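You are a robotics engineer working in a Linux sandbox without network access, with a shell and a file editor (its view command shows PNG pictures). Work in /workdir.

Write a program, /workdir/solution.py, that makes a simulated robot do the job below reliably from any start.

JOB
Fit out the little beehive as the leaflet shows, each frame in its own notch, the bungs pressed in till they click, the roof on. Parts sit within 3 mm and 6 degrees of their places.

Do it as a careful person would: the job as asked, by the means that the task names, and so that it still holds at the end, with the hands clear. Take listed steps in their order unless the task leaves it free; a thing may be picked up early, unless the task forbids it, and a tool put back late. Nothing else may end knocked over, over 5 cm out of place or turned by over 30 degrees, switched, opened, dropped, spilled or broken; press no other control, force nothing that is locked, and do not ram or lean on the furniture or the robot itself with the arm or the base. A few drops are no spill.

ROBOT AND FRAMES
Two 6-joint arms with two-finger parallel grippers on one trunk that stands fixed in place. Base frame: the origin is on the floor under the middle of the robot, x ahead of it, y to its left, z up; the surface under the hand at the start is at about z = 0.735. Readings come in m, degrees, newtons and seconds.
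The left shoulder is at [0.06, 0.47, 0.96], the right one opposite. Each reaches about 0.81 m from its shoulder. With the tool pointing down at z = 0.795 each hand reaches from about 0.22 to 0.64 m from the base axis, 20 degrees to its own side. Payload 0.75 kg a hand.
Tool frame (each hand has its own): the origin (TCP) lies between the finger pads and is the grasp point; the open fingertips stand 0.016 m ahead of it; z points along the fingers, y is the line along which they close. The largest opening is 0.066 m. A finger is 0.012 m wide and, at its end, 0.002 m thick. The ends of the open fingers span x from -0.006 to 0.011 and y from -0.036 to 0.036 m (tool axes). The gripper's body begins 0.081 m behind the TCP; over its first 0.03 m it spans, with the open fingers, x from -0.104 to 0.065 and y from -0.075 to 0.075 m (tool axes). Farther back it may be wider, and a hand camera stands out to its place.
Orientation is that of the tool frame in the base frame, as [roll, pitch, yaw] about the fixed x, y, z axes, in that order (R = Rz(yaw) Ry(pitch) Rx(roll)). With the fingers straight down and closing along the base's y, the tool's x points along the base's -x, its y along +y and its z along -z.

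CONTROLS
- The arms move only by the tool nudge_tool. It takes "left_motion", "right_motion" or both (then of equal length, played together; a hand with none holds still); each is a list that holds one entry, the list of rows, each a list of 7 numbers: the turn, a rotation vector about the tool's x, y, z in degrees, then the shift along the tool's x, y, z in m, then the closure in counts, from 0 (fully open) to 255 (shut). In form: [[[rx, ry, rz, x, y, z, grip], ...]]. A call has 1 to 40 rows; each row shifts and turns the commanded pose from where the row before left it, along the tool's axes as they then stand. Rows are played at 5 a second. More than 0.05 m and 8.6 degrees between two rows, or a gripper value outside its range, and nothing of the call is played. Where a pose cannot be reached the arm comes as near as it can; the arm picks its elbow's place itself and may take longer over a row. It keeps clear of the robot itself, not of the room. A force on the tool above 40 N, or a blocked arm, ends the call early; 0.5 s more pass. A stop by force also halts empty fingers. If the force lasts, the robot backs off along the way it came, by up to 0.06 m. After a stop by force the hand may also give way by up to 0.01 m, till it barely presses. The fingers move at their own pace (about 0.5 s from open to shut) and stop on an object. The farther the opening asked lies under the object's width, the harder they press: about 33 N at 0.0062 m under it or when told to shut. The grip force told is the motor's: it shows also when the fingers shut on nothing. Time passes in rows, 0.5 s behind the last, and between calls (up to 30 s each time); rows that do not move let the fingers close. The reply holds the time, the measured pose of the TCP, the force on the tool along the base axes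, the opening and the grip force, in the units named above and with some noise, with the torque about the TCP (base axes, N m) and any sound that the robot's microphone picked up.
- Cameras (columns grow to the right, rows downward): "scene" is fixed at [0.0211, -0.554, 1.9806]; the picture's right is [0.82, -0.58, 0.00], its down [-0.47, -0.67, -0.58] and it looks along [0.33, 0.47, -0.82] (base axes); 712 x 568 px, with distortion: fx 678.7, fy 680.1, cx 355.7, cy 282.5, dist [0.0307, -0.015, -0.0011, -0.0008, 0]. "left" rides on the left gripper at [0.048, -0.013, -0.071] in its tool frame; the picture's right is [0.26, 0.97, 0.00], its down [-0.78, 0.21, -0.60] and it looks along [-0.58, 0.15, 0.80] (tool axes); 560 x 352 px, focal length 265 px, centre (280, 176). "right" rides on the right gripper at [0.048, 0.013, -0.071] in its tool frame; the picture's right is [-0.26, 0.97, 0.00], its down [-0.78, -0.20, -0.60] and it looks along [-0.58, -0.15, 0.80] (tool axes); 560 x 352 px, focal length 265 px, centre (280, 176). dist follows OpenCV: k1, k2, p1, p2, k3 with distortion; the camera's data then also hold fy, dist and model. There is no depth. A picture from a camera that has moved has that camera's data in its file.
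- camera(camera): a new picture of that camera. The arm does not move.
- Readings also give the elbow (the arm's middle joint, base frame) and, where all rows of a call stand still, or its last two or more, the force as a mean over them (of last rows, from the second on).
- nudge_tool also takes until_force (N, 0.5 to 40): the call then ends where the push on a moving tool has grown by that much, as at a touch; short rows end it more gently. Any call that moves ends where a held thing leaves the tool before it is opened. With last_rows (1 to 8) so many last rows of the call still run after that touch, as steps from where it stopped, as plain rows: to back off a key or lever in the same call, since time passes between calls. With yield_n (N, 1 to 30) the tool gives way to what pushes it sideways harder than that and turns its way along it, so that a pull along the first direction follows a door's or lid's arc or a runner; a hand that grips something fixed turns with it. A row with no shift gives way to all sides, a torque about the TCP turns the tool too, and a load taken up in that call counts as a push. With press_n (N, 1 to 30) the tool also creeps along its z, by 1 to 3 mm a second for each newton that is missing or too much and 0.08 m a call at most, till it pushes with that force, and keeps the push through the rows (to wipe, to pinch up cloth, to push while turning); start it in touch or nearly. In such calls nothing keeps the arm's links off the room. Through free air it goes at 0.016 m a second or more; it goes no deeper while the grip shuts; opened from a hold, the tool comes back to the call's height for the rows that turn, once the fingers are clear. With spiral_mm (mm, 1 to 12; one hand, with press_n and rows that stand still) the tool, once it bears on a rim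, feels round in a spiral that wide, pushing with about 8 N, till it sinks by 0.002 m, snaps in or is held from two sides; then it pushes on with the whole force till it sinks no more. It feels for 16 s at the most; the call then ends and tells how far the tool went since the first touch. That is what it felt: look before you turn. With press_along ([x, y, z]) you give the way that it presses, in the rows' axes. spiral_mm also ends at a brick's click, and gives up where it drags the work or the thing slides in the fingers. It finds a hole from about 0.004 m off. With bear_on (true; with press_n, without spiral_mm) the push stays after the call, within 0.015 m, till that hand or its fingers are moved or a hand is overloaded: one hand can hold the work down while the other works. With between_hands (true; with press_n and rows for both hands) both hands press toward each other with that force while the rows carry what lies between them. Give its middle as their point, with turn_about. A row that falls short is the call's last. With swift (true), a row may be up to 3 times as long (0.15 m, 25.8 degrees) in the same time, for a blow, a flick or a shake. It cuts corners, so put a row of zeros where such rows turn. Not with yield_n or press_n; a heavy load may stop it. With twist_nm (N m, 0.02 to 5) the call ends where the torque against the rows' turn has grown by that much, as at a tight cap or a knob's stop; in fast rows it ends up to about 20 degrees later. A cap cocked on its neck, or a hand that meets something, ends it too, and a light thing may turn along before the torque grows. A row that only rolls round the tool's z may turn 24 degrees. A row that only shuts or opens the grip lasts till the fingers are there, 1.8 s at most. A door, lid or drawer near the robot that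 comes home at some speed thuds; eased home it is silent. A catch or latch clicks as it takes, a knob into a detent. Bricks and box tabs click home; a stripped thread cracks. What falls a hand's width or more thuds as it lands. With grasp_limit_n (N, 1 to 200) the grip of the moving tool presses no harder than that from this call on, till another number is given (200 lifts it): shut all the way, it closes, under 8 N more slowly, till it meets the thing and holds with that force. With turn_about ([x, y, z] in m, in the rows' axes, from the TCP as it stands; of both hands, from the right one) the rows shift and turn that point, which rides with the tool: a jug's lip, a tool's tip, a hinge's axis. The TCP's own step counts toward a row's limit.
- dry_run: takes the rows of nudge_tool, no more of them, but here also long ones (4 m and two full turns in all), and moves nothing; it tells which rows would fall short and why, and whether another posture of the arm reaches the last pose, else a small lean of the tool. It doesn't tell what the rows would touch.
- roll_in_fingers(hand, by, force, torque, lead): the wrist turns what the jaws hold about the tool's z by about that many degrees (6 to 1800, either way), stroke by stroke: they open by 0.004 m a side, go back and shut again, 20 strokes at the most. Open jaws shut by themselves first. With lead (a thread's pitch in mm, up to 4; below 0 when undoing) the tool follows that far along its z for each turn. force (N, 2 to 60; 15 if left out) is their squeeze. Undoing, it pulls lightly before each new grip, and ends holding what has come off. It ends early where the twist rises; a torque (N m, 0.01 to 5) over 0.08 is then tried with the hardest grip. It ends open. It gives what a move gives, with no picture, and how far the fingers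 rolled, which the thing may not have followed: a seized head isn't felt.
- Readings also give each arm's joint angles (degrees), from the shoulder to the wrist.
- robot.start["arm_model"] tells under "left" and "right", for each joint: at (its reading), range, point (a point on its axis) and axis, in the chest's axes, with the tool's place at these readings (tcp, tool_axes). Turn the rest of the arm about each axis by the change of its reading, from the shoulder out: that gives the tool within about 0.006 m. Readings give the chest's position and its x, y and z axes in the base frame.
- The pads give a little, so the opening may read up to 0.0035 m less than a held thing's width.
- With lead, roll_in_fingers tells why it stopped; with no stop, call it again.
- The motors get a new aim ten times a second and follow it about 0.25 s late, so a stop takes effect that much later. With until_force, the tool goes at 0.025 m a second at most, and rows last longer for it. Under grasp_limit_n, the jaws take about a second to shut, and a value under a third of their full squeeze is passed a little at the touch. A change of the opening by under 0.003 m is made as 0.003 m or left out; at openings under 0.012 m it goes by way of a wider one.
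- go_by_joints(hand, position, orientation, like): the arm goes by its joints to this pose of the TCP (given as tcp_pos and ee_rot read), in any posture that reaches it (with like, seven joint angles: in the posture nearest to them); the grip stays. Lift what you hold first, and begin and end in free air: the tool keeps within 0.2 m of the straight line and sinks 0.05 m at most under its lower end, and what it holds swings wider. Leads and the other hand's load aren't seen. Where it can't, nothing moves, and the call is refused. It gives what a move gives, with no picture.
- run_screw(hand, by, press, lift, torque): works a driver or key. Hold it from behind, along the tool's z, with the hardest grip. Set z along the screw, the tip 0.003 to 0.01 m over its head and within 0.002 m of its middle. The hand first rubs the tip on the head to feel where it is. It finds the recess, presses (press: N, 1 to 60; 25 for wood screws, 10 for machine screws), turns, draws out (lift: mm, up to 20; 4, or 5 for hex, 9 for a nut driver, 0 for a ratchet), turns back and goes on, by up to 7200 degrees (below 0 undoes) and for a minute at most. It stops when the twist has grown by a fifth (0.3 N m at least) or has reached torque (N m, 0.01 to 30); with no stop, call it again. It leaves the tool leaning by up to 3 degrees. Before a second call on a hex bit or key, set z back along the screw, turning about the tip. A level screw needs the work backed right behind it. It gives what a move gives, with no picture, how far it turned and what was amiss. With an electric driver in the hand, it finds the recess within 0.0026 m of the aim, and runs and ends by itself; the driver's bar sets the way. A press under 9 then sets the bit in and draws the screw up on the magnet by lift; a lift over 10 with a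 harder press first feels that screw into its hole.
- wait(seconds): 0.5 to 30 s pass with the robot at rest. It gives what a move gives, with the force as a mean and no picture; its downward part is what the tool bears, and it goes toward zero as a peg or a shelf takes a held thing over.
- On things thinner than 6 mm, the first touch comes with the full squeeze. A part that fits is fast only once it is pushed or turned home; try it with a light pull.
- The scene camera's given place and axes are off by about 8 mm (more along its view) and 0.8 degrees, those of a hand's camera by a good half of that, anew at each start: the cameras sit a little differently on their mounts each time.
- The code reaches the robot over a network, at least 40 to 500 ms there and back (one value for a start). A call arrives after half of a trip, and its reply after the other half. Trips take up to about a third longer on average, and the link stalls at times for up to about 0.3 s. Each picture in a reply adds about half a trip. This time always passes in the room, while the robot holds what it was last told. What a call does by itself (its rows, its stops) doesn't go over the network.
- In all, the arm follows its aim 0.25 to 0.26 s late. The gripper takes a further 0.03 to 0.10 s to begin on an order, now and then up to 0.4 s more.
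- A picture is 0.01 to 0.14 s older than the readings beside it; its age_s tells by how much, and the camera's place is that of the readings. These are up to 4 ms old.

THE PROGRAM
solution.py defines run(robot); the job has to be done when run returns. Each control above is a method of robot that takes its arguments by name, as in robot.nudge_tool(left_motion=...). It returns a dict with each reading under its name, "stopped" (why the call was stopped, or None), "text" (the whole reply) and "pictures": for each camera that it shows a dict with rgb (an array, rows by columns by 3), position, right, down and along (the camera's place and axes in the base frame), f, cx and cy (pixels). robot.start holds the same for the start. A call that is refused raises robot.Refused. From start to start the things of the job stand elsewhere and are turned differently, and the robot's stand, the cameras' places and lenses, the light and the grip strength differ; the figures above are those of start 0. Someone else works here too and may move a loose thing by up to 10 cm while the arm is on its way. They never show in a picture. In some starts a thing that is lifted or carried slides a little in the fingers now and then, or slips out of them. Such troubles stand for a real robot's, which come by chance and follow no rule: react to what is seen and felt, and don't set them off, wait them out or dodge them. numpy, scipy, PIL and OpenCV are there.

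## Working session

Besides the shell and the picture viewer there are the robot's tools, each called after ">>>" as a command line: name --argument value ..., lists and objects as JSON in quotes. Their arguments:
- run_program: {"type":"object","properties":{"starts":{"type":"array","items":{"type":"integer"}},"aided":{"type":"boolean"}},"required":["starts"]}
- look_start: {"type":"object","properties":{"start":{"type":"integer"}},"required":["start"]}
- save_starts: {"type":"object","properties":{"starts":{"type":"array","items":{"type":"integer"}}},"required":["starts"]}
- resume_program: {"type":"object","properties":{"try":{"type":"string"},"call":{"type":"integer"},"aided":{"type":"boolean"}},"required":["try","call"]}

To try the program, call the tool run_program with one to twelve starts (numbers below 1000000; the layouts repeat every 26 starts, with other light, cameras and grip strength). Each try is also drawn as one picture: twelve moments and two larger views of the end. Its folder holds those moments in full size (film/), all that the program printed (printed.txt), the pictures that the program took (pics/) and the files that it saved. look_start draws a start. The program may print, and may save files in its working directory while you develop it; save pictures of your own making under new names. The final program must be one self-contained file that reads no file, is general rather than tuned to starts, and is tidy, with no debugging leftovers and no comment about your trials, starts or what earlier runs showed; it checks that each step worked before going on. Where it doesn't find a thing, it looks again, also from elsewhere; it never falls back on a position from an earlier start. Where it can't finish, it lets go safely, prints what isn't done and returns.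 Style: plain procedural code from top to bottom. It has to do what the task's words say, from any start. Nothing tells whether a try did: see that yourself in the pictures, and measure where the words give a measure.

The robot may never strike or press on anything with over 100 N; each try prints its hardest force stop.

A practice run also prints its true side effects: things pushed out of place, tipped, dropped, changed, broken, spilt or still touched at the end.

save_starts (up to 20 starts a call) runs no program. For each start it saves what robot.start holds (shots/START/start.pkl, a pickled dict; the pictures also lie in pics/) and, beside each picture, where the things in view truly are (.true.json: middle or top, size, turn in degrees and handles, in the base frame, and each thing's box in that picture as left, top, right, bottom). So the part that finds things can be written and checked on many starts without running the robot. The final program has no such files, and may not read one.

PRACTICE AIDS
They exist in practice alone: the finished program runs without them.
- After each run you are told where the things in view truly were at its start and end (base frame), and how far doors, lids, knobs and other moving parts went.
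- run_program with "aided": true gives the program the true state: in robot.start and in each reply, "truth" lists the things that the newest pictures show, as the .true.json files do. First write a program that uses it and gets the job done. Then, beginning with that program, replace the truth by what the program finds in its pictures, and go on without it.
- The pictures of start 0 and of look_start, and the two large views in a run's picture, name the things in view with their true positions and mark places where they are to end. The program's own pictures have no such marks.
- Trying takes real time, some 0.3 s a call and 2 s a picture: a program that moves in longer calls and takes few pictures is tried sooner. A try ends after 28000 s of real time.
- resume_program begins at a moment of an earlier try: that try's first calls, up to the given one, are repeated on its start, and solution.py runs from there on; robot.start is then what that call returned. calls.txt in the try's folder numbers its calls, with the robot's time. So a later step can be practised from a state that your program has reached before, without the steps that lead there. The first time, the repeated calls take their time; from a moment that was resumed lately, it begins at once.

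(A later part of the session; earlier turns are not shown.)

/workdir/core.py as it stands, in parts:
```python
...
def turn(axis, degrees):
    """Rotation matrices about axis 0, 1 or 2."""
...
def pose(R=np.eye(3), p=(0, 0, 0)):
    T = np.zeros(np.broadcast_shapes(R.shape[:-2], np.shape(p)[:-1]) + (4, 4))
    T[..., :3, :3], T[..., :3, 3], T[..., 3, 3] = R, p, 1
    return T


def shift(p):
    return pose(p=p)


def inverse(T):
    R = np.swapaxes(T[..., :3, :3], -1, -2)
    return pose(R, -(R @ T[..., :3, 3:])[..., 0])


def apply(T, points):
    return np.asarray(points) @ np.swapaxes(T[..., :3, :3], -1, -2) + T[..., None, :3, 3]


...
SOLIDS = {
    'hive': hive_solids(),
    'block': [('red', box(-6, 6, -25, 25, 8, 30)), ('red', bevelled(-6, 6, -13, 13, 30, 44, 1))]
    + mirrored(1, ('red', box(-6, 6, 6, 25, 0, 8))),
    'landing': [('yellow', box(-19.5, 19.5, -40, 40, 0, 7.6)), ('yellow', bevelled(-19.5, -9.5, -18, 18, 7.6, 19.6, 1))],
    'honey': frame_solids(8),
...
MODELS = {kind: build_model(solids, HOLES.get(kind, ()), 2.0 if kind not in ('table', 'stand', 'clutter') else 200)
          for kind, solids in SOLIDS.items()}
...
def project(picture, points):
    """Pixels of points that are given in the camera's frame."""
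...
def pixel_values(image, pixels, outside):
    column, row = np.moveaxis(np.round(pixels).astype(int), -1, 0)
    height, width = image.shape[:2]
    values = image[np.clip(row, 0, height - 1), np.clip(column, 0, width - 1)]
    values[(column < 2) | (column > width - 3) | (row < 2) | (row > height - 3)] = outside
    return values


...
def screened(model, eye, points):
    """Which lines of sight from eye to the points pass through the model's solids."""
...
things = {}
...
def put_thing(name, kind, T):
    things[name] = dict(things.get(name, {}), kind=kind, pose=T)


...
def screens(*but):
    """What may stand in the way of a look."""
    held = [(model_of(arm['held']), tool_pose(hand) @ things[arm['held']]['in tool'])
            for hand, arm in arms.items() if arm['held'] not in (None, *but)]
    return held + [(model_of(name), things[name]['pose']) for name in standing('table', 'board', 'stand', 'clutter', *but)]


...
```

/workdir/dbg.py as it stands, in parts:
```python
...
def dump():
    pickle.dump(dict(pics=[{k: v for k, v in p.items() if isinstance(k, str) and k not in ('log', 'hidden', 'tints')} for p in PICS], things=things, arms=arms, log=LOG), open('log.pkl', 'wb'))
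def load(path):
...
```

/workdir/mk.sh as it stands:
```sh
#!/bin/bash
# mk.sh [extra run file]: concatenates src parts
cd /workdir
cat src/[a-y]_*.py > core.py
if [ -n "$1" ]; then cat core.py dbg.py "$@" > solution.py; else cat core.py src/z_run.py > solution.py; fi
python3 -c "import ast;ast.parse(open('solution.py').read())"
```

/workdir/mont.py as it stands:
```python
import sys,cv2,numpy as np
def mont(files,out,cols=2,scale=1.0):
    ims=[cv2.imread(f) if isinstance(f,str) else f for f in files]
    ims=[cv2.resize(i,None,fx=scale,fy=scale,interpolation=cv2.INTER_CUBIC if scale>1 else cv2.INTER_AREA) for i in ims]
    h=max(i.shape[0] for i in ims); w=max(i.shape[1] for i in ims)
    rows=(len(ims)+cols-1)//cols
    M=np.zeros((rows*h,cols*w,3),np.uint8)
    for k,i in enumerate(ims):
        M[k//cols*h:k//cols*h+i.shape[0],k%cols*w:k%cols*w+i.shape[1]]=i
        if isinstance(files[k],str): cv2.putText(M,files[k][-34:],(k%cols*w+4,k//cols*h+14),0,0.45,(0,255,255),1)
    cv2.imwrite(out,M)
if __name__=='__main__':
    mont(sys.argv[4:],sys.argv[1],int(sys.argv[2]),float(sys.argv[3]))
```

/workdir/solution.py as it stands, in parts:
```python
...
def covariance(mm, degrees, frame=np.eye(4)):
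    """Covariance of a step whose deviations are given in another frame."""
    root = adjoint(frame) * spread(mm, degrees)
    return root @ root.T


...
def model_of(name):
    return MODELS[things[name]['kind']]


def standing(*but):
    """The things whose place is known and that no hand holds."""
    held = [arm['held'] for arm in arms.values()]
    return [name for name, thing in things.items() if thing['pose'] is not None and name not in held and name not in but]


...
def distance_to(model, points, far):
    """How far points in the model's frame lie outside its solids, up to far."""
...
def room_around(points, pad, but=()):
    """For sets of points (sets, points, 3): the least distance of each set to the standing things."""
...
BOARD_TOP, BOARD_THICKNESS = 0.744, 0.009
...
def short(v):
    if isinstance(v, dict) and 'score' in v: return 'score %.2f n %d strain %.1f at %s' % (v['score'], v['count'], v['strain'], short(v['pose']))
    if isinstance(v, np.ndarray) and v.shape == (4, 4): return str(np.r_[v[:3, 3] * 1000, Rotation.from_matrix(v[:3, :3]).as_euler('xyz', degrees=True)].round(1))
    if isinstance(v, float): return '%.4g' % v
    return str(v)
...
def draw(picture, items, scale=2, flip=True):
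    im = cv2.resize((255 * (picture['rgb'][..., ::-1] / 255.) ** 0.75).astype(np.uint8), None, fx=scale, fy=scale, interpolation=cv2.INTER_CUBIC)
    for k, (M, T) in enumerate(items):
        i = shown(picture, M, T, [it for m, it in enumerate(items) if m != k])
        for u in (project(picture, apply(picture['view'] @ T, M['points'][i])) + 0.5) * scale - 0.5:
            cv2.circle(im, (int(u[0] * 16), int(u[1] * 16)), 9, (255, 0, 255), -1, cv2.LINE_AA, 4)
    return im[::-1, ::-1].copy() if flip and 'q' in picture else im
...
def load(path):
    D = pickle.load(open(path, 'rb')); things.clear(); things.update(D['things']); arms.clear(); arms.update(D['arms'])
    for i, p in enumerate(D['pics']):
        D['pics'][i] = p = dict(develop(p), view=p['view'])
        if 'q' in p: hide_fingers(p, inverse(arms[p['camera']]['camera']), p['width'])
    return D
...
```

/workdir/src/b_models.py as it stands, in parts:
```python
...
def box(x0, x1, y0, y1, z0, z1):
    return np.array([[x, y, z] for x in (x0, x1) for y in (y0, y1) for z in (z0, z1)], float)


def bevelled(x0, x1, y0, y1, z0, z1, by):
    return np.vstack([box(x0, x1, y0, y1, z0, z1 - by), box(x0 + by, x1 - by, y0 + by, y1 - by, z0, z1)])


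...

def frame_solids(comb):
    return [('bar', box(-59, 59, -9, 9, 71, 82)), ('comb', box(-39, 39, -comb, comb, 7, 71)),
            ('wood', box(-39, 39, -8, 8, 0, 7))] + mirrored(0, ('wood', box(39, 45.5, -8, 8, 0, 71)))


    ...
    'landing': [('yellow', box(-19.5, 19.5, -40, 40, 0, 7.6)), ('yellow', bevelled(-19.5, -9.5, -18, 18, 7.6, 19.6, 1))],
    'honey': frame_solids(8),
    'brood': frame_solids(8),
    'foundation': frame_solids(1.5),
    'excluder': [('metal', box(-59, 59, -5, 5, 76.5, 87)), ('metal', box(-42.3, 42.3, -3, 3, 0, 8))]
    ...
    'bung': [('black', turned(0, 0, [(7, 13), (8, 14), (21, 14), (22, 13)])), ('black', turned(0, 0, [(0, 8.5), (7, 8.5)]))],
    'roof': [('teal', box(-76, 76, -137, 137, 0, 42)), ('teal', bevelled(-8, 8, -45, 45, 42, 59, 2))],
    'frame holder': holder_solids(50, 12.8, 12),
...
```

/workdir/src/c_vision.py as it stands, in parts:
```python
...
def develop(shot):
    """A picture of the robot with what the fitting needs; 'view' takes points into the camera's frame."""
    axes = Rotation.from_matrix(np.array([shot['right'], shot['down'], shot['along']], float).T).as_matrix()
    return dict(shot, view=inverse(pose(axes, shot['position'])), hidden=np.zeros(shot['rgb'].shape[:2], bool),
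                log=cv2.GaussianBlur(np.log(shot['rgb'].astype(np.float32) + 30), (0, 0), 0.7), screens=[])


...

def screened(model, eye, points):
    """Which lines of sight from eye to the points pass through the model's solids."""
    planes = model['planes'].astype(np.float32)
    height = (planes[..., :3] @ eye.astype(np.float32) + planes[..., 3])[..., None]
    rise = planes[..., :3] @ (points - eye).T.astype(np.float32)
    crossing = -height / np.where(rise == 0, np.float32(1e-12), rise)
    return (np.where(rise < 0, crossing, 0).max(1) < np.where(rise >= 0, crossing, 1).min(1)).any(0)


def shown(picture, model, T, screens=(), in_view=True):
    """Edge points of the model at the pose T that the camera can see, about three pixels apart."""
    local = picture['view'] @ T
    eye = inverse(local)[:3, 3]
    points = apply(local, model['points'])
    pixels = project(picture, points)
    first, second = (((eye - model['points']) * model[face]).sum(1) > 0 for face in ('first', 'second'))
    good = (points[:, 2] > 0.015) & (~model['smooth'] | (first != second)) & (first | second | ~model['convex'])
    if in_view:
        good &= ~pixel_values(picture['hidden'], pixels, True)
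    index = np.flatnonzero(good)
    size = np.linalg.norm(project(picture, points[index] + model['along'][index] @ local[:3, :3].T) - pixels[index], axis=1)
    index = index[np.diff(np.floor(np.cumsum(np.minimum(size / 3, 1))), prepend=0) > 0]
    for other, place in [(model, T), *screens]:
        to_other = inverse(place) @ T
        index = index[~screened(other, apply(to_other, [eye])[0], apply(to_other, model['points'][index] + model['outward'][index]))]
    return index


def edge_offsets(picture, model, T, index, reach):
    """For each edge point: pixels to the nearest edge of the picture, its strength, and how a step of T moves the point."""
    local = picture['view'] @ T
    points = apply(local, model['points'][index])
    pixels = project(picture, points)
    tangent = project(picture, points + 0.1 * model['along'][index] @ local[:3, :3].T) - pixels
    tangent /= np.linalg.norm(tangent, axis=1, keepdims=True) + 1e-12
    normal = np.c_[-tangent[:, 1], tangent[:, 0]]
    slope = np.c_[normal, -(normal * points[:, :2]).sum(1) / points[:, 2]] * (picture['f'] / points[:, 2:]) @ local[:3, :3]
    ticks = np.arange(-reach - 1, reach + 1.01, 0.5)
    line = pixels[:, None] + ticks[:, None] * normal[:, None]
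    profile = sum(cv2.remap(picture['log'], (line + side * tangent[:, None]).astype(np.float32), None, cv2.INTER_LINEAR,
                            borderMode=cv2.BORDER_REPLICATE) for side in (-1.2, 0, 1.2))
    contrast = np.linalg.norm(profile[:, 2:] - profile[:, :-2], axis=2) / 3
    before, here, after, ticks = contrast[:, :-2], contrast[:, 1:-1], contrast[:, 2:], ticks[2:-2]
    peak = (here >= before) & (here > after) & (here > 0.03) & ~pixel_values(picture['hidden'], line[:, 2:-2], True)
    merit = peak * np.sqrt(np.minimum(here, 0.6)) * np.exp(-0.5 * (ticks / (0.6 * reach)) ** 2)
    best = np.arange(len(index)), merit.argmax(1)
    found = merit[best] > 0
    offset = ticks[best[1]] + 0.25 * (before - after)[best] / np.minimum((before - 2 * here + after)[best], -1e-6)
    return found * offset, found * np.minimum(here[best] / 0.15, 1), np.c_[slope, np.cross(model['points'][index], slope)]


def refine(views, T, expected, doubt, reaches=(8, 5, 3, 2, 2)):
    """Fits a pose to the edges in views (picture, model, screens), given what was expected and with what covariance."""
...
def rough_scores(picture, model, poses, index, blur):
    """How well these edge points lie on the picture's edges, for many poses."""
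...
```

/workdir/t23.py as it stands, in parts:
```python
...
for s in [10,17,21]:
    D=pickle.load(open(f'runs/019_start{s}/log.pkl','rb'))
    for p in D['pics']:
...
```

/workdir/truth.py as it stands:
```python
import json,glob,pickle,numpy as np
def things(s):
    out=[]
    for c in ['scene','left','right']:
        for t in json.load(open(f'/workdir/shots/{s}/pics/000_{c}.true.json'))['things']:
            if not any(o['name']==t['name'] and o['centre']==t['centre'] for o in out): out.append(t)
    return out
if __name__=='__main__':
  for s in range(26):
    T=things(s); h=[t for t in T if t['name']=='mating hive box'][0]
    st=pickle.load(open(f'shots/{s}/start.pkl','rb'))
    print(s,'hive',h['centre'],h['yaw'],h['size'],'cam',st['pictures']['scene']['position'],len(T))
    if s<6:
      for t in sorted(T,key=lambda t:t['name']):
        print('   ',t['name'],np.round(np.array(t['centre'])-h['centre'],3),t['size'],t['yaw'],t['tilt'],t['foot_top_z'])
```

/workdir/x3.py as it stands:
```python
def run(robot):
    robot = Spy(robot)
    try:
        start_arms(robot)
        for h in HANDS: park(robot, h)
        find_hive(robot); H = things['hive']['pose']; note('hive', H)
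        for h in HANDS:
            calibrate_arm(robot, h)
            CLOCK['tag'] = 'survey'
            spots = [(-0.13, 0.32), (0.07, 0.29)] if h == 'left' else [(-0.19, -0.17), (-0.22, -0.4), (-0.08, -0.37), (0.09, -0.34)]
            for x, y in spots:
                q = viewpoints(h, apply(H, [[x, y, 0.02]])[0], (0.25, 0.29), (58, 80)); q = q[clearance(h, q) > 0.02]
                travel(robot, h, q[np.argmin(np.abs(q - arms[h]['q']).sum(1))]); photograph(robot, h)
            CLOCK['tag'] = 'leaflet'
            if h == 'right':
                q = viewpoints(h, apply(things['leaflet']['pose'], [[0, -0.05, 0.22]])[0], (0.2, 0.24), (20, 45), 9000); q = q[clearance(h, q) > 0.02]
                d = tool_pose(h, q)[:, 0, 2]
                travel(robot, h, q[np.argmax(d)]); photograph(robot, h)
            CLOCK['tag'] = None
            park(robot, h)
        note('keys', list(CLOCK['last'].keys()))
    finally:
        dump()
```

View /workdir/v/m.png

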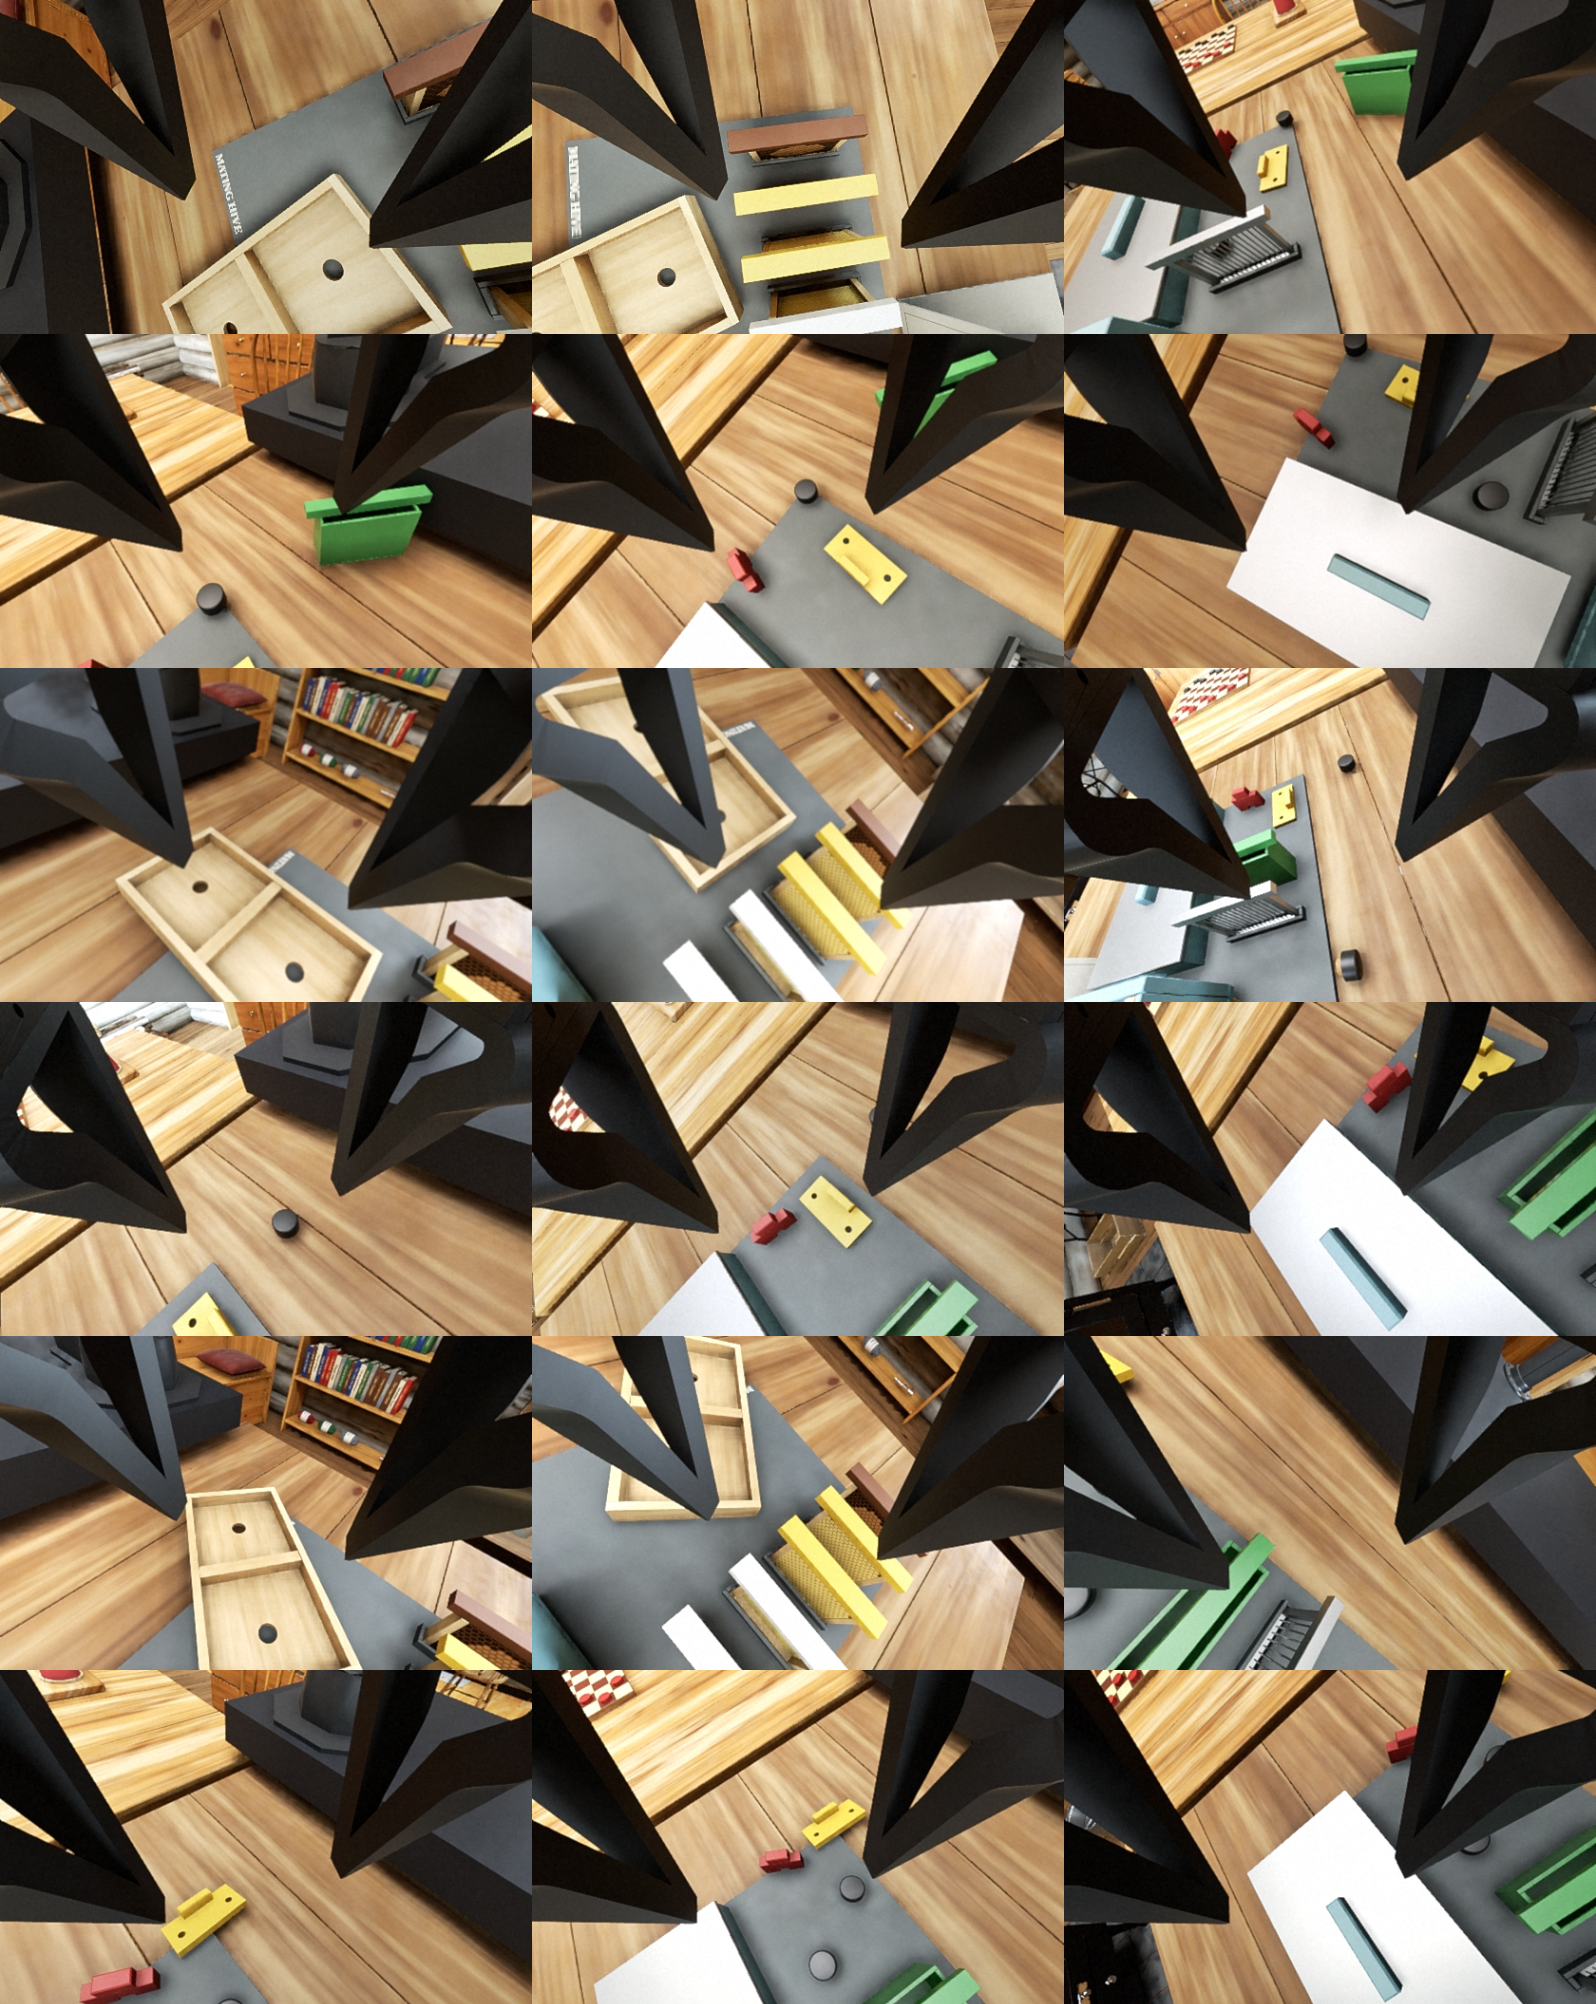

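```bash
cd /workdir
cat > tr.py <<'EOF'
# truth poses in the program's world frame
from truth import things as truth
import numpy as np
from core import *
KIND={'honey frame':'honey','foundation frame':'foundation','brood frame':'brood','queen excluder':'excluder','frame feeder':'feeder','landing board':'landing','entrance block':'block','crown board':'crown','hive roof':'roof','feed hole bung':'bung'}
def middle(kind):
    b=MODELS[kind]['boxes']; return (b[:,0].min(0)+b[:,1].max(0))/2
def true_things(T,H):
    h=[t for t in T if t['name']=='mating hive box'][0]
    Ht=pose(turn(2,h['yaw']+90),[h['centre'][0],h['centre'][1],0.744])@shift([0.0291,0,0])
    out=[]
    for t in T:
        if t['name'] in KIND:
            k=KIND[t['name']]
            out.append((k,H@inverse(Ht)@pose(turn(2,t['yaw']+90),t['centre'])@shift(-middle(k)),t['tilt']))
    return out
EOF
cat > t24.py <<'EOF'
from solution import *
from tr import true_things, truth
import collections
S=collections.defaultdict(list)
for s in [0,5,10,14,17,20,21,23,1,13,3,8]:
    D=load(f'runs/019_start{s}/log.pkl'); H=things['hive']['pose']
    tt=true_things(truth(s),H)
    for n,(k,T,tilt) in enumerate(tt): put_thing(k+str(n),k,T)
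    for n,(k,T,tilt) in enumerate(tt):
        if tilt>4: continue
        num={'roof':1,'crown':1}.get(k,0)
        c=SOLIDS[k][num][1]/1000; c=(c.min(0)+c.max(0))/2; top=SOLIDS[k][num][1][:,2].max()/1000
        for p in D['pics']:
            if p['tag']!='survey' and p['camera']!='scene': continue
            P=apply(T,[[c[0],c[1],top-0.003]])
            eye=inverse(p['view'])[:3,3]
            if any(screened(m,apply(inverse(t),[eye])[0],apply(inverse(t),P))[0] for m,t in screens(k+str(n))): continue
            u=project(p,apply(p['view'],P))
            if pixel_values(p['hidden'],u,True)[0] or apply(p['view'],P)[0,2]<0.05: continue
            hsv=cv2.cvtColor(cv2.GaussianBlur(p['rgb'],(0,0),1).astype(np.float32)/255,cv2.COLOR_RGB2HSV)
            S[k,p['camera']=='scene'].append(pixel_values(hsv,u,0)[0])
    for k,pt in (('table',[-0.25,0.0,-0.009]),('table',[-0.25,-0.3,-0.009]),('table',[0.1,0.5,-0.009]),('board',[-0.13,0.1,0]),('board',[-0.15,-0.21,0])):
        for p in D['pics']:
            P=apply(H,[pt]); u=project(p,apply(p['view'],P))
            if pixel_values(p['hidden'],u,True)[0] or apply(p['view'],P)[0,2]<0.05: continue
            hsv=cv2.cvtColor(cv2.GaussianBlur(p['rgb'],(0,0),1).astype(np.float32)/255,cv2.COLOR_RGB2HSV)
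            S[k,p['camera']=='scene'].append(pixel_values(hsv,u,0)[0])
for k in sorted(S):
    v=np.array(S[k]); h=(v[:,0]+60)%360-60
    print(k,len(v),'H',np.percentile(h,[0,5,50,95,100]).round(),'S',np.percentile(v[:,1],[0,5,50,95,100]),'V',np.percentile(v[:,2],[0,5,50,95,100]))
EOF
python3 t24.py
```

```text
('block', False) 15 H [1. 2. 3. 6. 6.] S [0.43 0.45 0.66 0.9  0.93] V [0.27 0.31 0.6  0.87 0.87]
('block', True) 8 H [2. 3. 4. 5. 5.] S [0.54 0.61 0.84 0.91 0.92] V [0.24 0.27 0.41 0.68 0.72]
('board', False) 155 H [ 30.  51. 150. 203. 240.] S [0.01 0.03 0.06 0.18 0.58] V [0.14 0.24 0.53 0.72 0.93]
('board', True) 24 H [ 48.  50. 109. 204. 207.] S [0.02 0.02 0.05 0.08 0.09] V [0.3  0.33 0.49 0.67 0.69]
('brood', False) 11 H [-45. -29.  19.  24.  24.] S [0.02 0.03 0.21 0.49 0.52] V [0.62 0.65 0.72 0.9  0.91]
('brood', True) 11 H [11. 11. 22. 24. 25.] S [0.08 0.09 0.41 0.5  0.52] V [0.56 0.57 0.72 0.85 0.87]
('bung', False) 41 H [-60.   0.  45. 273. 287.] S [0.01 0.02 0.04 0.13 0.16] V [0.15 0.22 0.41 0.67 0.86]
('bung', True) 19 H [-60. -33.  28. 242. 257.] S [0.02 0.02 0.08 0.15 0.17] V [0.25 0.26 0.39 0.52 0.53]
('crown', False) 18 H [39. 39. 42. 46. 48.] S [0.17 0.18 0.28 0.35 0.38] V [0.82 0.85 0.91 0.97 0.98]
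('crown', True) 12 H [34. 35. 41. 45. 45.] S [0.02 0.03 0.24 0.39 0.4 ] V [0.43 0.56 0.89 0.99 1.  ]
('excluder', False) 8 H [  0.  12. 150. 207. 210.] S [0.   0.   0.02 0.06 0.07] V [0.6  0.67 0.93 0.99 0.99]
('excluder', True) 12 H [ 32.  33.  91. 195. 214.] S [0.01 0.01 0.03 0.09 0.12] V [0.58 0.62 0.74 0.88 0.89]
('feeder', False) 13 H [118. 119. 125. 137. 139.] S [0.19 0.21 0.26 0.39 0.39] V [0.56 0.62 0.82 0.94 0.97]
('feeder', True) 12 H [110. 111. 120. 128. 131.] S [0.22 0.23 0.29 0.38 0.39] V [0.68 0.68 0.79 0.89 0.91]
('foundation', False) 13 H [  0.   0.  42. 192. 210.] S [0.   0.   0.01 0.05 0.05] V [0.9  0.91 0.99 1.   1.  ]
('foundation', True) 24 H [-60.   0.  60. 165. 180.] S [0.   0.   0.01 0.03 0.04] V [0.88 0.89 0.98 1.   1.  ]
('honey', False) 26 H [48. 49. 54. 59. 62.] S [0.1  0.16 0.4  0.54 0.58] V [0.84 0.85 0.97 1.   1.  ]
('honey', True) 24 H [46. 47. 52. 58. 59.] S [0.15 0.16 0.4  0.5  0.52] V [0.84 0.84 0.98 1.   1.  ]
('landing', False) 21 H [48. 48. 51. 54. 57.] S [0.38 0.4  0.51 0.6  0.67] V [0.75 0.77 0.93 1.   1.  ]
('landing', True) 8 H [48. 48. 50. 55. 56.] S [0.4  0.41 0.48 0.55 0.57] V [0.86 0.88 0.96 1.   1.  ]
('roof', False) 14 H [177. 177. 186. 201. 212.] S [0.11 0.12 0.18 0.21 0.23] V [0.71 0.71 0.8  0.93 0.99]
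('roof', True) 12 H [152. 164. 181. 193. 197.] S [0.06 0.06 0.1  0.15 0.15] V [0.78 0.79 0.89 0.97 0.99]
('table', False) 143 H [-26.  22.  33.  52. 180.] S [0.   0.03 0.44 0.59 0.82] V [0.11 0.57 0.75 0.94 1.  ]
('table', True) 36 H [-30.  10.  31.  36.  38.] S [0.01 0.03 0.4  0.49 0.76] V [0.09 0.26 0.72 0.85 0.9 ]
```

```bash
cd /workdir && python3 - <<'EOF'
s=open('src/b_models.py').read()
s=s.replace("""def frame_solids(comb):
    return [('bar', box""","""def frame_solids(bar, comb):
    return [(bar, box""")
s=s.replace("""    'honey': frame_solids(8),
    'brood': frame_solids(8),
    'foundation': frame_solids(1.5),""","""    'honey': frame_solids('yellow', 8),
    'brood': frame_solids('brown', 8),
    'foundation': frame_solids('white', 1.5),""")
s=s.replace("""'roof': [('teal', box(-76, 76, -137, 137, 0, 42)), ('teal', bevelled(-8, 8, -45, 45, 42, 59, 2))],""","""'roof': [('teal', bevelled(-8, 8, -45, 45, 42, 59, 2)), ('tin', box(-76, 76, -137, 137, 0, 42))],""")
open('src/b_models.py','w').write(s)
s=open('src/c_vision.py').read()
old=s[s.index('def screened('):s.index('def shown(')]
new='''def free_share(model, eye, points):
    """How much of each line of sight from eye to the points is free of the model's solids."""
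    planes = model['planes'].astype(np.float32)
    height = (planes[..., :3] @ eye.astype(np.float32) + planes[..., 3])[..., None]
    rise = planes[..., :3] @ (points - eye).T.astype(np.float32)
    crossing = -height / np.where(rise == 0, np.float32(1e-12), rise)
    entry = np.where(rise < 0, crossing, 0).max(1)
    return np.where(entry < np.where(rise >= 0, crossing, 1).min(1), entry, 1).min(0)


def unscreened(eye, points, screens):
    """Which of the points can be seen from eye past the screens (model, pose)."""
    seen = np.ones(len(points), bool)
    for model, T in screens:
        seen[seen] = free_share(model, apply(inverse(T), [eye])[0], apply(inverse(T), points[seen])) == 1
    return seen


'''
s=s.replace(old,new)
old=s[s.index("    for other, place in [(model, T), *screens]:"):s.index("def edge_offsets(")]
new='''    lifted = apply(T, model['points'][index] + model['outward'][index])
    return index[unscreened(inverse(picture['view'])[:3, 3], lifted, [(model, T), *screens])]


'''
s=s.replace(old,new)
s=s.replace("""(0, 0), 0.7), screens=[])""","""(0, 0), 0.7),
                hsv=cv2.cvtColor(cv2.GaussianBlur(shot['rgb'].astype(np.float32), (0, 0), 1), cv2.COLOR_RGB2HSV))""")
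open('src/c_vision.py','w').write(s)
s=open('dbg.py').read()
s=s.replace("('log', 'hidden', 'tints')","('log', 'hidden', 'hsv')")
open('dbg.py','w').write(s)
EOF
cat > src/g_find.py <<'EOF'
# ---------------------------------------------------------------- finding the parts

# Hue, how far it may be off, least and most saturation.
TINTS = {'red': (3, 13, 0.38, 1), 'yellow': (52, 11, 0.25, 1), 'brown': (16, 14, 0.22, 1), 'green': (125, 35, 0.14, 1),
         'teal': (185, 40, 0.05, 1), 'wood': (40, 16, 0.04, 0.7), 'white': (0, 180, 0, 0.14), 'metal': (0, 180, 0, 0.2),
         'black': (0, 180, 0, 0.3)}
FRAMES = ('honey', 'foundation', 'brood')
UPRIGHT, ON_FACE, ON_SIDE, ON_HEAD = np.eye(3), turn(1, 90), turn(0, 90), turn(0, 180)
# The ways in which a part can lie, each with the turn about the upright after which it looks the same.
RESTS = {'block': [(UPRIGHT, 180), (ON_FACE, 360), (ON_SIDE, 360), (ON_HEAD, 180)],
         'landing': [(UPRIGHT, 360), (turn(1, 158), 360), (turn(1, -90), 360), (ON_FACE, 360)],
         'bung': [(UPRIGHT, 1), (ON_FACE, 360), (ON_HEAD, 1)],
         'crown': [(UPRIGHT, 180)], 'roof': [(UPRIGHT, 180)],
         **{kind: [(UPRIGHT, 180), (ON_SIDE, 360)] for kind in (*FRAMES, 'excluder', 'feeder')}}


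def corners_of(kind):
    return np.vstack([corners for _, corners in SOLIDS[kind]]) / 1000


def middle_of(kind):
    return (corners_of(kind).min(0) + corners_of(kind).max(0)) / 2


def resting(kind, R, spots):
    """Poses of a part that is turned by R and lies with its middle over these spots of the ground."""
    offset = -R @ middle_of(kind)
    offset[2] = -(corners_of(kind) @ R[2]).min()
    return pose(R, spots + offset)


def ground(places, *but):
    """The highest points of the standing things over these places."""
    spots, eye = np.c_[places[:, :2], np.full(len(places), 0.6)], np.array([0.5, 0, 60])
    shares = [free_share(model_of(name), apply(inverse(things[name]['pose']), [eye])[0], apply(inverse(things[name]['pose']), spots))
              for name in standing('clutter', *but)]
    return np.c_[places[:, :2], 60 - 59.4 * np.min(shares, 0)]


def spots_around(centre, reach, gap, *but):
    """Spots of the ground within both arms' field."""
    x, y = np.meshgrid(np.arange(0.19, 0.78, gap), np.arange(-0.64, 0.64, gap))
    near = np.hypot(x - centre[0], y - centre[1]) < reach
    spots = ground(np.c_[x[near], y[near]], *but)
    return spots[spots[:, 2] < BOARD_TOP + 0.15]


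def in_sight(picture, points):
    local = apply(picture['view'], points)
    return (local[..., 2] > 0.02) & ~pixel_values(picture['hidden'], project(picture, local), True)


def tinted(picture, tint, points):
    hue, span, least, most = TINTS[tint]
    values = pixel_values(picture['hsv'], project(picture, apply(picture['view'], points)), -1)
    return (np.abs((values[..., 0] - hue + 180) % 360 - 180) <= span) & (values[..., 1] >= least) & (values[..., 1] <= most)


def tint_share(pictures, kind, T, blinds):
    """How much of the part's first solid shows in its colour."""
    tint, corners = SOLIDS[kind][0]
    points = apply(T, (corners.min(0) + np.ptp(corners, axis=0) * list(itertools.product((0.2, 0.5, 0.8), repeat=3))) / 1000)
    hits = [tinted(picture, tint, points)[in_sight(picture, points) & unscreened(inverse(picture['view'])[:3, 3], points, blinds)]
            for picture in pictures]
    return sum(map(np.sum, hits)) / max(sum(map(len, hits)), 1)


def guesses(picture, kind, spots, count):
    """Poses of the part over these spots that the picture's colours and edges suggest, with their scores."""
    tint, corners = SOLIDS[kind][0]
    spots, model, found = spots[in_sight(picture, spots + Z * middle_of(kind)[2])], MODELS[kind], []
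    for rest, period in RESTS[kind]:
        for yaw in np.arange(0, period, min(15, 0.9 / np.ptp(corners_of(kind), axis=0).max())):
            poses = resting(kind, turn(2, yaw) @ rest, spots)
            poses = poses[tinted(picture, tint, apply(poses, [corners.mean(0) / 1000])[:, 0])]
            if len(poses):
                index = shown(picture, model, poses[len(poses) // 2], in_view=False)
                poses = poses[np.argsort(-rough_scores(picture, model, poses, index[::len(index) // 16 + 1], 3))[:150]]
                found += zip(rough_scores(picture, model, poses, index, 2), poses)
    return distinct(sorted(found, key=lambda one: -one[0])[:600], count)


def distinct(scored, count):
    kept = []
    for score, T in scored:
        if len(kept) < count and all(np.linalg.norm(T[:3, 3] - other[:3, 3]) > 0.012 or np.trace(T[:3, :3].T @ other[:3, :3]) < 2.8
                                     for _, other in kept):
            kept.append((score, T))
    return kept


def merit(fit):
    return (fit['score'] - 0.3) * fit['count'] - fit['strain'] / 2


def spot_part(name, pictures, centre, reach):
    """Looks for a part in the pictures, within reach of centre; notes where it lies and tells whether it was found."""
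    kind, blinds = things[name]['kind'], screens(name)
    spots = spots_around(centre, reach, 0.006, name)
    starts = sorted((guess for picture in pictures for guess in guesses(picture, kind, spots, 6)), key=lambda one: -one[0])
    fits = []
    for _, T in distinct(starts, 20):
        views = [(picture, MODELS[kind], blinds) for picture in pictures if in_sight(picture, apply(T, corners_of(kind))).any()]
        level = shift(middle_of(kind)) @ pose(T[:3, :3].T)
        fit = refine(views, T, T, covariance([5, 5, 4], [8, 8, 12], level), (8, 8, 5, 5, 3, 2, 2))
        inside = room_around(apply(fit['pose'], MODELS[kind]['points'])[None], 0, (name, 'clutter'))[0] < -0.004
        fit['tint']=tint_share(pictures, kind, fit['pose'], blinds); fit['inside']=inside
        DEBUG.append(fit)
        if fit['score'] > 0.45 and fit['count'] > 25 and not inside and tint_share(pictures, kind, fit['pose'], blinds) > 0.35:
            fits.append(fit)
    if fits:
        things[name]['pose'] = max(fits, key=merit)['pose']
    return bool(fits)
DEBUG=[]
EOF
./mk.sh x3.py && cat > t25.py <<'EOF'
from solution import *
from tr import true_things, truth, middle
import sys
for s in map(int,sys.argv[1:]):
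    D=load(f'runs/019_start{s}/log.pkl'); H=things['hive']['pose']; del things['clutter']
    tt=true_things(truth(s),H)
    pics=[p for p in D['pics'] if p['tag']=='survey' or p['camera']=='scene']
    for n,(k,T,tilt) in enumerate(tt):
        if k in FRAMES or k=='excluder': put_thing(k+str(n),k,T)
    for name,k in [(k,k) for k in ('roof','feeder','crown','landing','block')]+[('bung 1','bung'),('bung 2','bung')]:
        put_thing(name,k,None); t=time.time(); DEBUG.clear()
        ok=spot_part(name,pics,[0.5,0],1)
        def err(T):
            return min(np.linalg.norm(apply(T,[middle(k)])[0]-apply(U,[middle(k)])[0]) for kk,U,_ in tt if kk==k)*1000
        F=sorted(DEBUG,key=merit,reverse=True)
        good=[f for f in F if err(f['pose'])<8]; bad=[f for f in F if err(f['pose'])>=8]
        sh=lambda f:'%.2f n%d m%.0f t%.2f%s'%(f['score'],f['count'],merit(f),f['tint'],'I'*int(f['inside']))
        T=things[name]['pose']
        print(s,name,ok,'%.0fs'%(time.time()-t),'err %.1f tilt %.0f'%(err(T),np.degrees(np.arccos(T[2,2]))) if ok else '','| good',[sh(f) for f in good[:1]],'bad',[sh(f) for f in bad[:2]],flush=True)
EOF
(python3 t25.py 0 5 10 > v/o1.txt 2>&1 &) ; python3 t25.py 14 17 21 > v/o2.txt 2>&1; sleep 5; cat v/o1.txt v/o2.txt
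```

```text
0 roof True 3s err 3.3 tilt 0 | good ['0.70 n1142 m459 t1.00'] bad ['0.48 n1055 m191 t1.00I', '0.48 n1053 m191 t1.00I']
0 feeder True 2s err 1.5 tilt 0 | good ['0.72 n733 m308 t1.00'] bad ['0.54 n728 m174 t1.00', '0.46 n700 m110 t1.00']
0 crown True 5s err 2.1 tilt 1 | good ['0.79 n1449 m706 t1.00'] bad ['0.58 n1429 m402 t1.00', '0.53 n1416 m320 t1.00I']
0 landing True 3s err 1.8 tilt 1 | good ['0.71 n572 m237 t0.99'] bad ['0.71 n377 m151 t0.98', '0.67 n377 m135 t0.98I']
0 block True 2s err 5.0 tilt 93 | good ['0.55 n418 m103 t1.00'] bad ['0.35 n389 m19 t0.83I', '0.30 n381 m-2 t0.64']
0 bung 1 True 2s err 2.1 tilt 2 | good ['0.78 n217 m103 t1.00'] bad ['0.71 n39 m15 t1.00I', '0.42 n132 m15 t1.00']
0 bung 2 True 2s err 2.7 tilt 1 | good ['0.75 n166 m75 t1.00'] bad ['0.40 n218 m21 t1.00I', '0.37 n285 m19 t1.00I']
5 roof True 3s err 2.4 tilt 0 | good ['0.59 n958 m280 t1.00I'] bad ['0.43 n1006 m126 t0.72I', '0.39 n1010 m93 t0.67I']
5 feeder True 2s err 1.3 tilt 0 | good ['0.73 n672 m291 t1.00'] bad ['0.47 n720 m122 t1.00', '0.41 n622 m71 t0.67I']
5 crown True 5s err 2.9 tilt 0 | good ['0.62 n1637 m527 t0.65'] bad ['0.41 n1615 m183 t0.67', '0.29 n1693 m-12 t0.52']
5 landing False 3s  | good [] bad ['0.44 n263 m37 t1.00', '0.43 n225 m28 t0.15']
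5 block True 2s err 2.5 tilt 15 | good ['0.63 n416 m131 t0.99'] bad ['0.54 n391 m92 t1.00', '0.44 n426 m58 t0.99']
5 bung 1 True 2s err 1.4 tilt 4 | good ['0.76 n154 m71 t0.91'] bad ['0.46 n155 m24 t0.91', '0.55 n47 m12 t0.26']
5 bung 2 True 2s err 1.6 tilt 2 | good ['0.79 n82 m40 t1.00'] bad ['0.47 n152 m25 t1.00I', '0.46 n156 m23 t0.88I']
10 roof True 3s err 11.0 tilt 1 | good ['0.71 n913 m377 t1.00I'] bad ['0.52 n904 m198 t1.00I', '0.52 n902 m194 t1.00']
10 feeder True 2s err 1.2 tilt 2 | good ['0.74 n574 m250 t1.00'] bad ['0.55 n549 m139 t1.00I', '0.52 n637 m137 t0.99']
10 crown True 4s err 2.4 tilt 2 | good ['0.74 n1454 m644 t0.93'] bad ['0.50 n1526 m309 t0.86', '0.49 n1378 m265 t0.95']
10 landing True 3s err 0.9 tilt 1 | good ['0.78 n442 m211 t0.98'] bad ['0.74 n278 m118 t0.97I', '0.68 n288 m107 t0.99I']
10 block True 2s err 0.8 tilt 2 | good ['0.62 n304 m97 t1.00'] bad ['0.54 n84 m20 t0.00', '0.36 n296 m16 t0.97']
10 bung 1 True 2s err 0.5 tilt 2 | good ['0.77 n258 m121 t0.76'] bad ['0.52 n182 m40 t1.00', '0.49 n185 m36 t1.00']
10 bung 2 True 2s err 0.4 tilt 2 | good ['0.80 n146 m73 t0.96'] bad ['0.49 n185 m36 t1.00', '0.49 n179 m33 t1.00']
14 roof False 3s  | good ['0.76 n826 m382 t1.00I'] bad ['0.52 n821 m176 t1.00I', '0.48 n829 m151 t0.83I']
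14 feeder True 3s err 0.6 tilt 0 | good ['0.85 n608 m332 t1.00'] bad ['0.64 n697 m239 t1.00', '0.42 n671 m80 t0.78']
14 crown True 5s err 2.2 tilt 1 | good ['0.82 n1725 m895 t0.92'] bad ['0.59 n1711 m501 t1.00', '0.41 n1673 m177 t1.00I']
14 landing True 3s err 1.1 tilt 1 | good ['0.79 n385 m189 t1.00'] bad ['0.76 n257 m115 t0.98I', '0.33 n256 m6 t0.95']
14 block True 1s err 9.0 tilt 2 | good ['0.40 n181 m18 t1.00'] bad ['0.47 n197 m33 t0.94', '0.38 n190 m15 t0.72']
14 bung 1 True 2s err 1.8 tilt 4 | good ['0.79 n290 m143 t0.84'] bad ['0.50 n165 m32 t1.00', '0.47 n161 m28 t1.00']
14 bung 2 True 2s err 1.4 tilt 2 | good ['0.84 n200 m108 t0.74'] bad ['0.50 n165 m32 t1.00', '0.44 n197 m27 t1.00']
17 roof True 3s err 2.3 tilt 1 | good ['0.62 n1014 m320 t0.97'] bad ['0.45 n931 m141 t0.97I', '0.38 n1012 m76 t0.67I']
17 feeder True 2s err 1.3 tilt 2 | good ['0.69 n677 m262 t1.00'] bad ['0.54 n600 m144 t1.00', '0.41 n796 m88 t0.98I']
17 crown True 5s err 2.8 tilt 2 | good ['0.84 n1562 m842 t0.94'] bad ['0.56 n1589 m411 t0.95', '0.54 n1560 m380 t1.00']
17 landing True 3s err 1.3 tilt 1 | good ['0.73 n452 m193 t0.99'] bad ['0.81 n287 m145 t0.99I', '0.72 n300 m122 t1.00I']
17 block True 2s err 1.1 tilt 2 | good ['0.70 n356 m140 t1.00'] bad ['0.37 n285 m19 t1.00', '0.34 n358 m14 t0.98']
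17 bung 1 True 2s err 1.5 tilt 1 | good ['0.81 n163 m83 t0.82'] bad ['0.60 n23 m7 t0.00', '0.58 n20 m5 t0.00I']
17 bung 2 True 2s err 2.0 tilt 171 | good ['0.49 n167 m31 t0.56'] bad ['0.38 n204 m15 t0.76I', '0.60 n23 m7 t0.00']
21 roof False 3s  | good ['0.75 n836 m373 t1.00I'] bad ['0.57 n835 m221 t1.00I', '0.30 n870 m0 t0.91I']
21 feeder True 2s err 2.5 tilt 1 | good ['0.74 n847 m375 t1.00'] bad ['0.57 n906 m247 t1.00', '0.57 n911 m246 t1.00']
21 crown True 4s err 3.1 tilt 3 | good ['0.85 n1337 m733 t0.98'] bad ['0.62 n1300 m421 t0.95', '0.60 n1309 m388 t1.00']
21 landing True 2s err 1.8 tilt 21 | good ['0.82 n466 m236 t1.00'] bad ['0.71 n323 m134 t1.00I', '0.54 n255 m62 t1.00I']
21 block True 2s err 1.6 tilt 1 | good ['0.74 n387 m169 t1.00'] bad ['0.37 n344 m23 t0.79I', '0.35 n317 m12 t0.67']
21 bung 1 True 2s err 0.6 tilt 2 | good ['0.76 n175 m80 t0.99'] bad ['0.74 n45 m20 t1.00', '0.54 n84 m20 t1.00']
21 bung 2 True 2s err 0.5 tilt 2 | good ['0.80 n123 m61 t1.00'] bad ['0.46 n188 m29 t1.00I', '0.56 n105 m27 t1.00']
```

```bash
cd /workdir && cat > t26.py <<'EOF'
from solution import *
from tr import true_things, truth, middle
from mont import mont
ims=[]
for s in (14,21,10):
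    D=load(f'runs/019_start{s}/log.pkl'); H=things['hive']['pose']; del things['clutter']
    tt=true_things(truth(s),H)
    pics=[p for p in D['pics'] if p['tag']=='survey' or p['camera']=='scene']
    put_thing('roof','roof',None); DEBUG.clear(); spot_part('roof',pics,[0.5,0],1)
    f=max(DEBUG,key=merit); print(short(inverse(H)@f['pose']), np.sqrt(np.diag(f['doubt']))*1000)
    for n in standing('roof'): print(n, distance_to(model_of(n),apply(inverse(things[n]['pose'])@f['pose'],MODELS['roof']['points']),0.05).min())
    ims+= [draw(p,[(MODELS['roof'],f['pose'])]) for p in pics[-2:]]
mont(ims[:4],'v/m.png',2,0.8)
EOF
python3 t26.py
```

```text
[  67.9 -297.9   -4.2   -0.2    0.5   -0. ] [0.15 0.12 0.19 2.2  3.12 1.08]
hive 0.03368494687668222
board -0.004498877880112557
table 0.0035914107414363756
leaflet 0.02402123413867649
stand 0.05
[  68.6 -296.9   -3.3   -0.4   -0.3  180. ] [0.21 0.21 0.39 4.07 3.5  1.51]
hive 0.032843946134415464
board -0.004496098594859475
table 0.00427246446580123
leaflet 0.02444423757308907
stand 0.05
[  67.9 -297.1   -4.1    0.3   -0.5  180. ] [0.15 0.13 0.17 2.5  3.02 1.09]
hive 0.03292892315774287
board -0.004498473076395342
table 0.0036770535536461103
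leaflet 0.024061978345228927
stand 0.05
```

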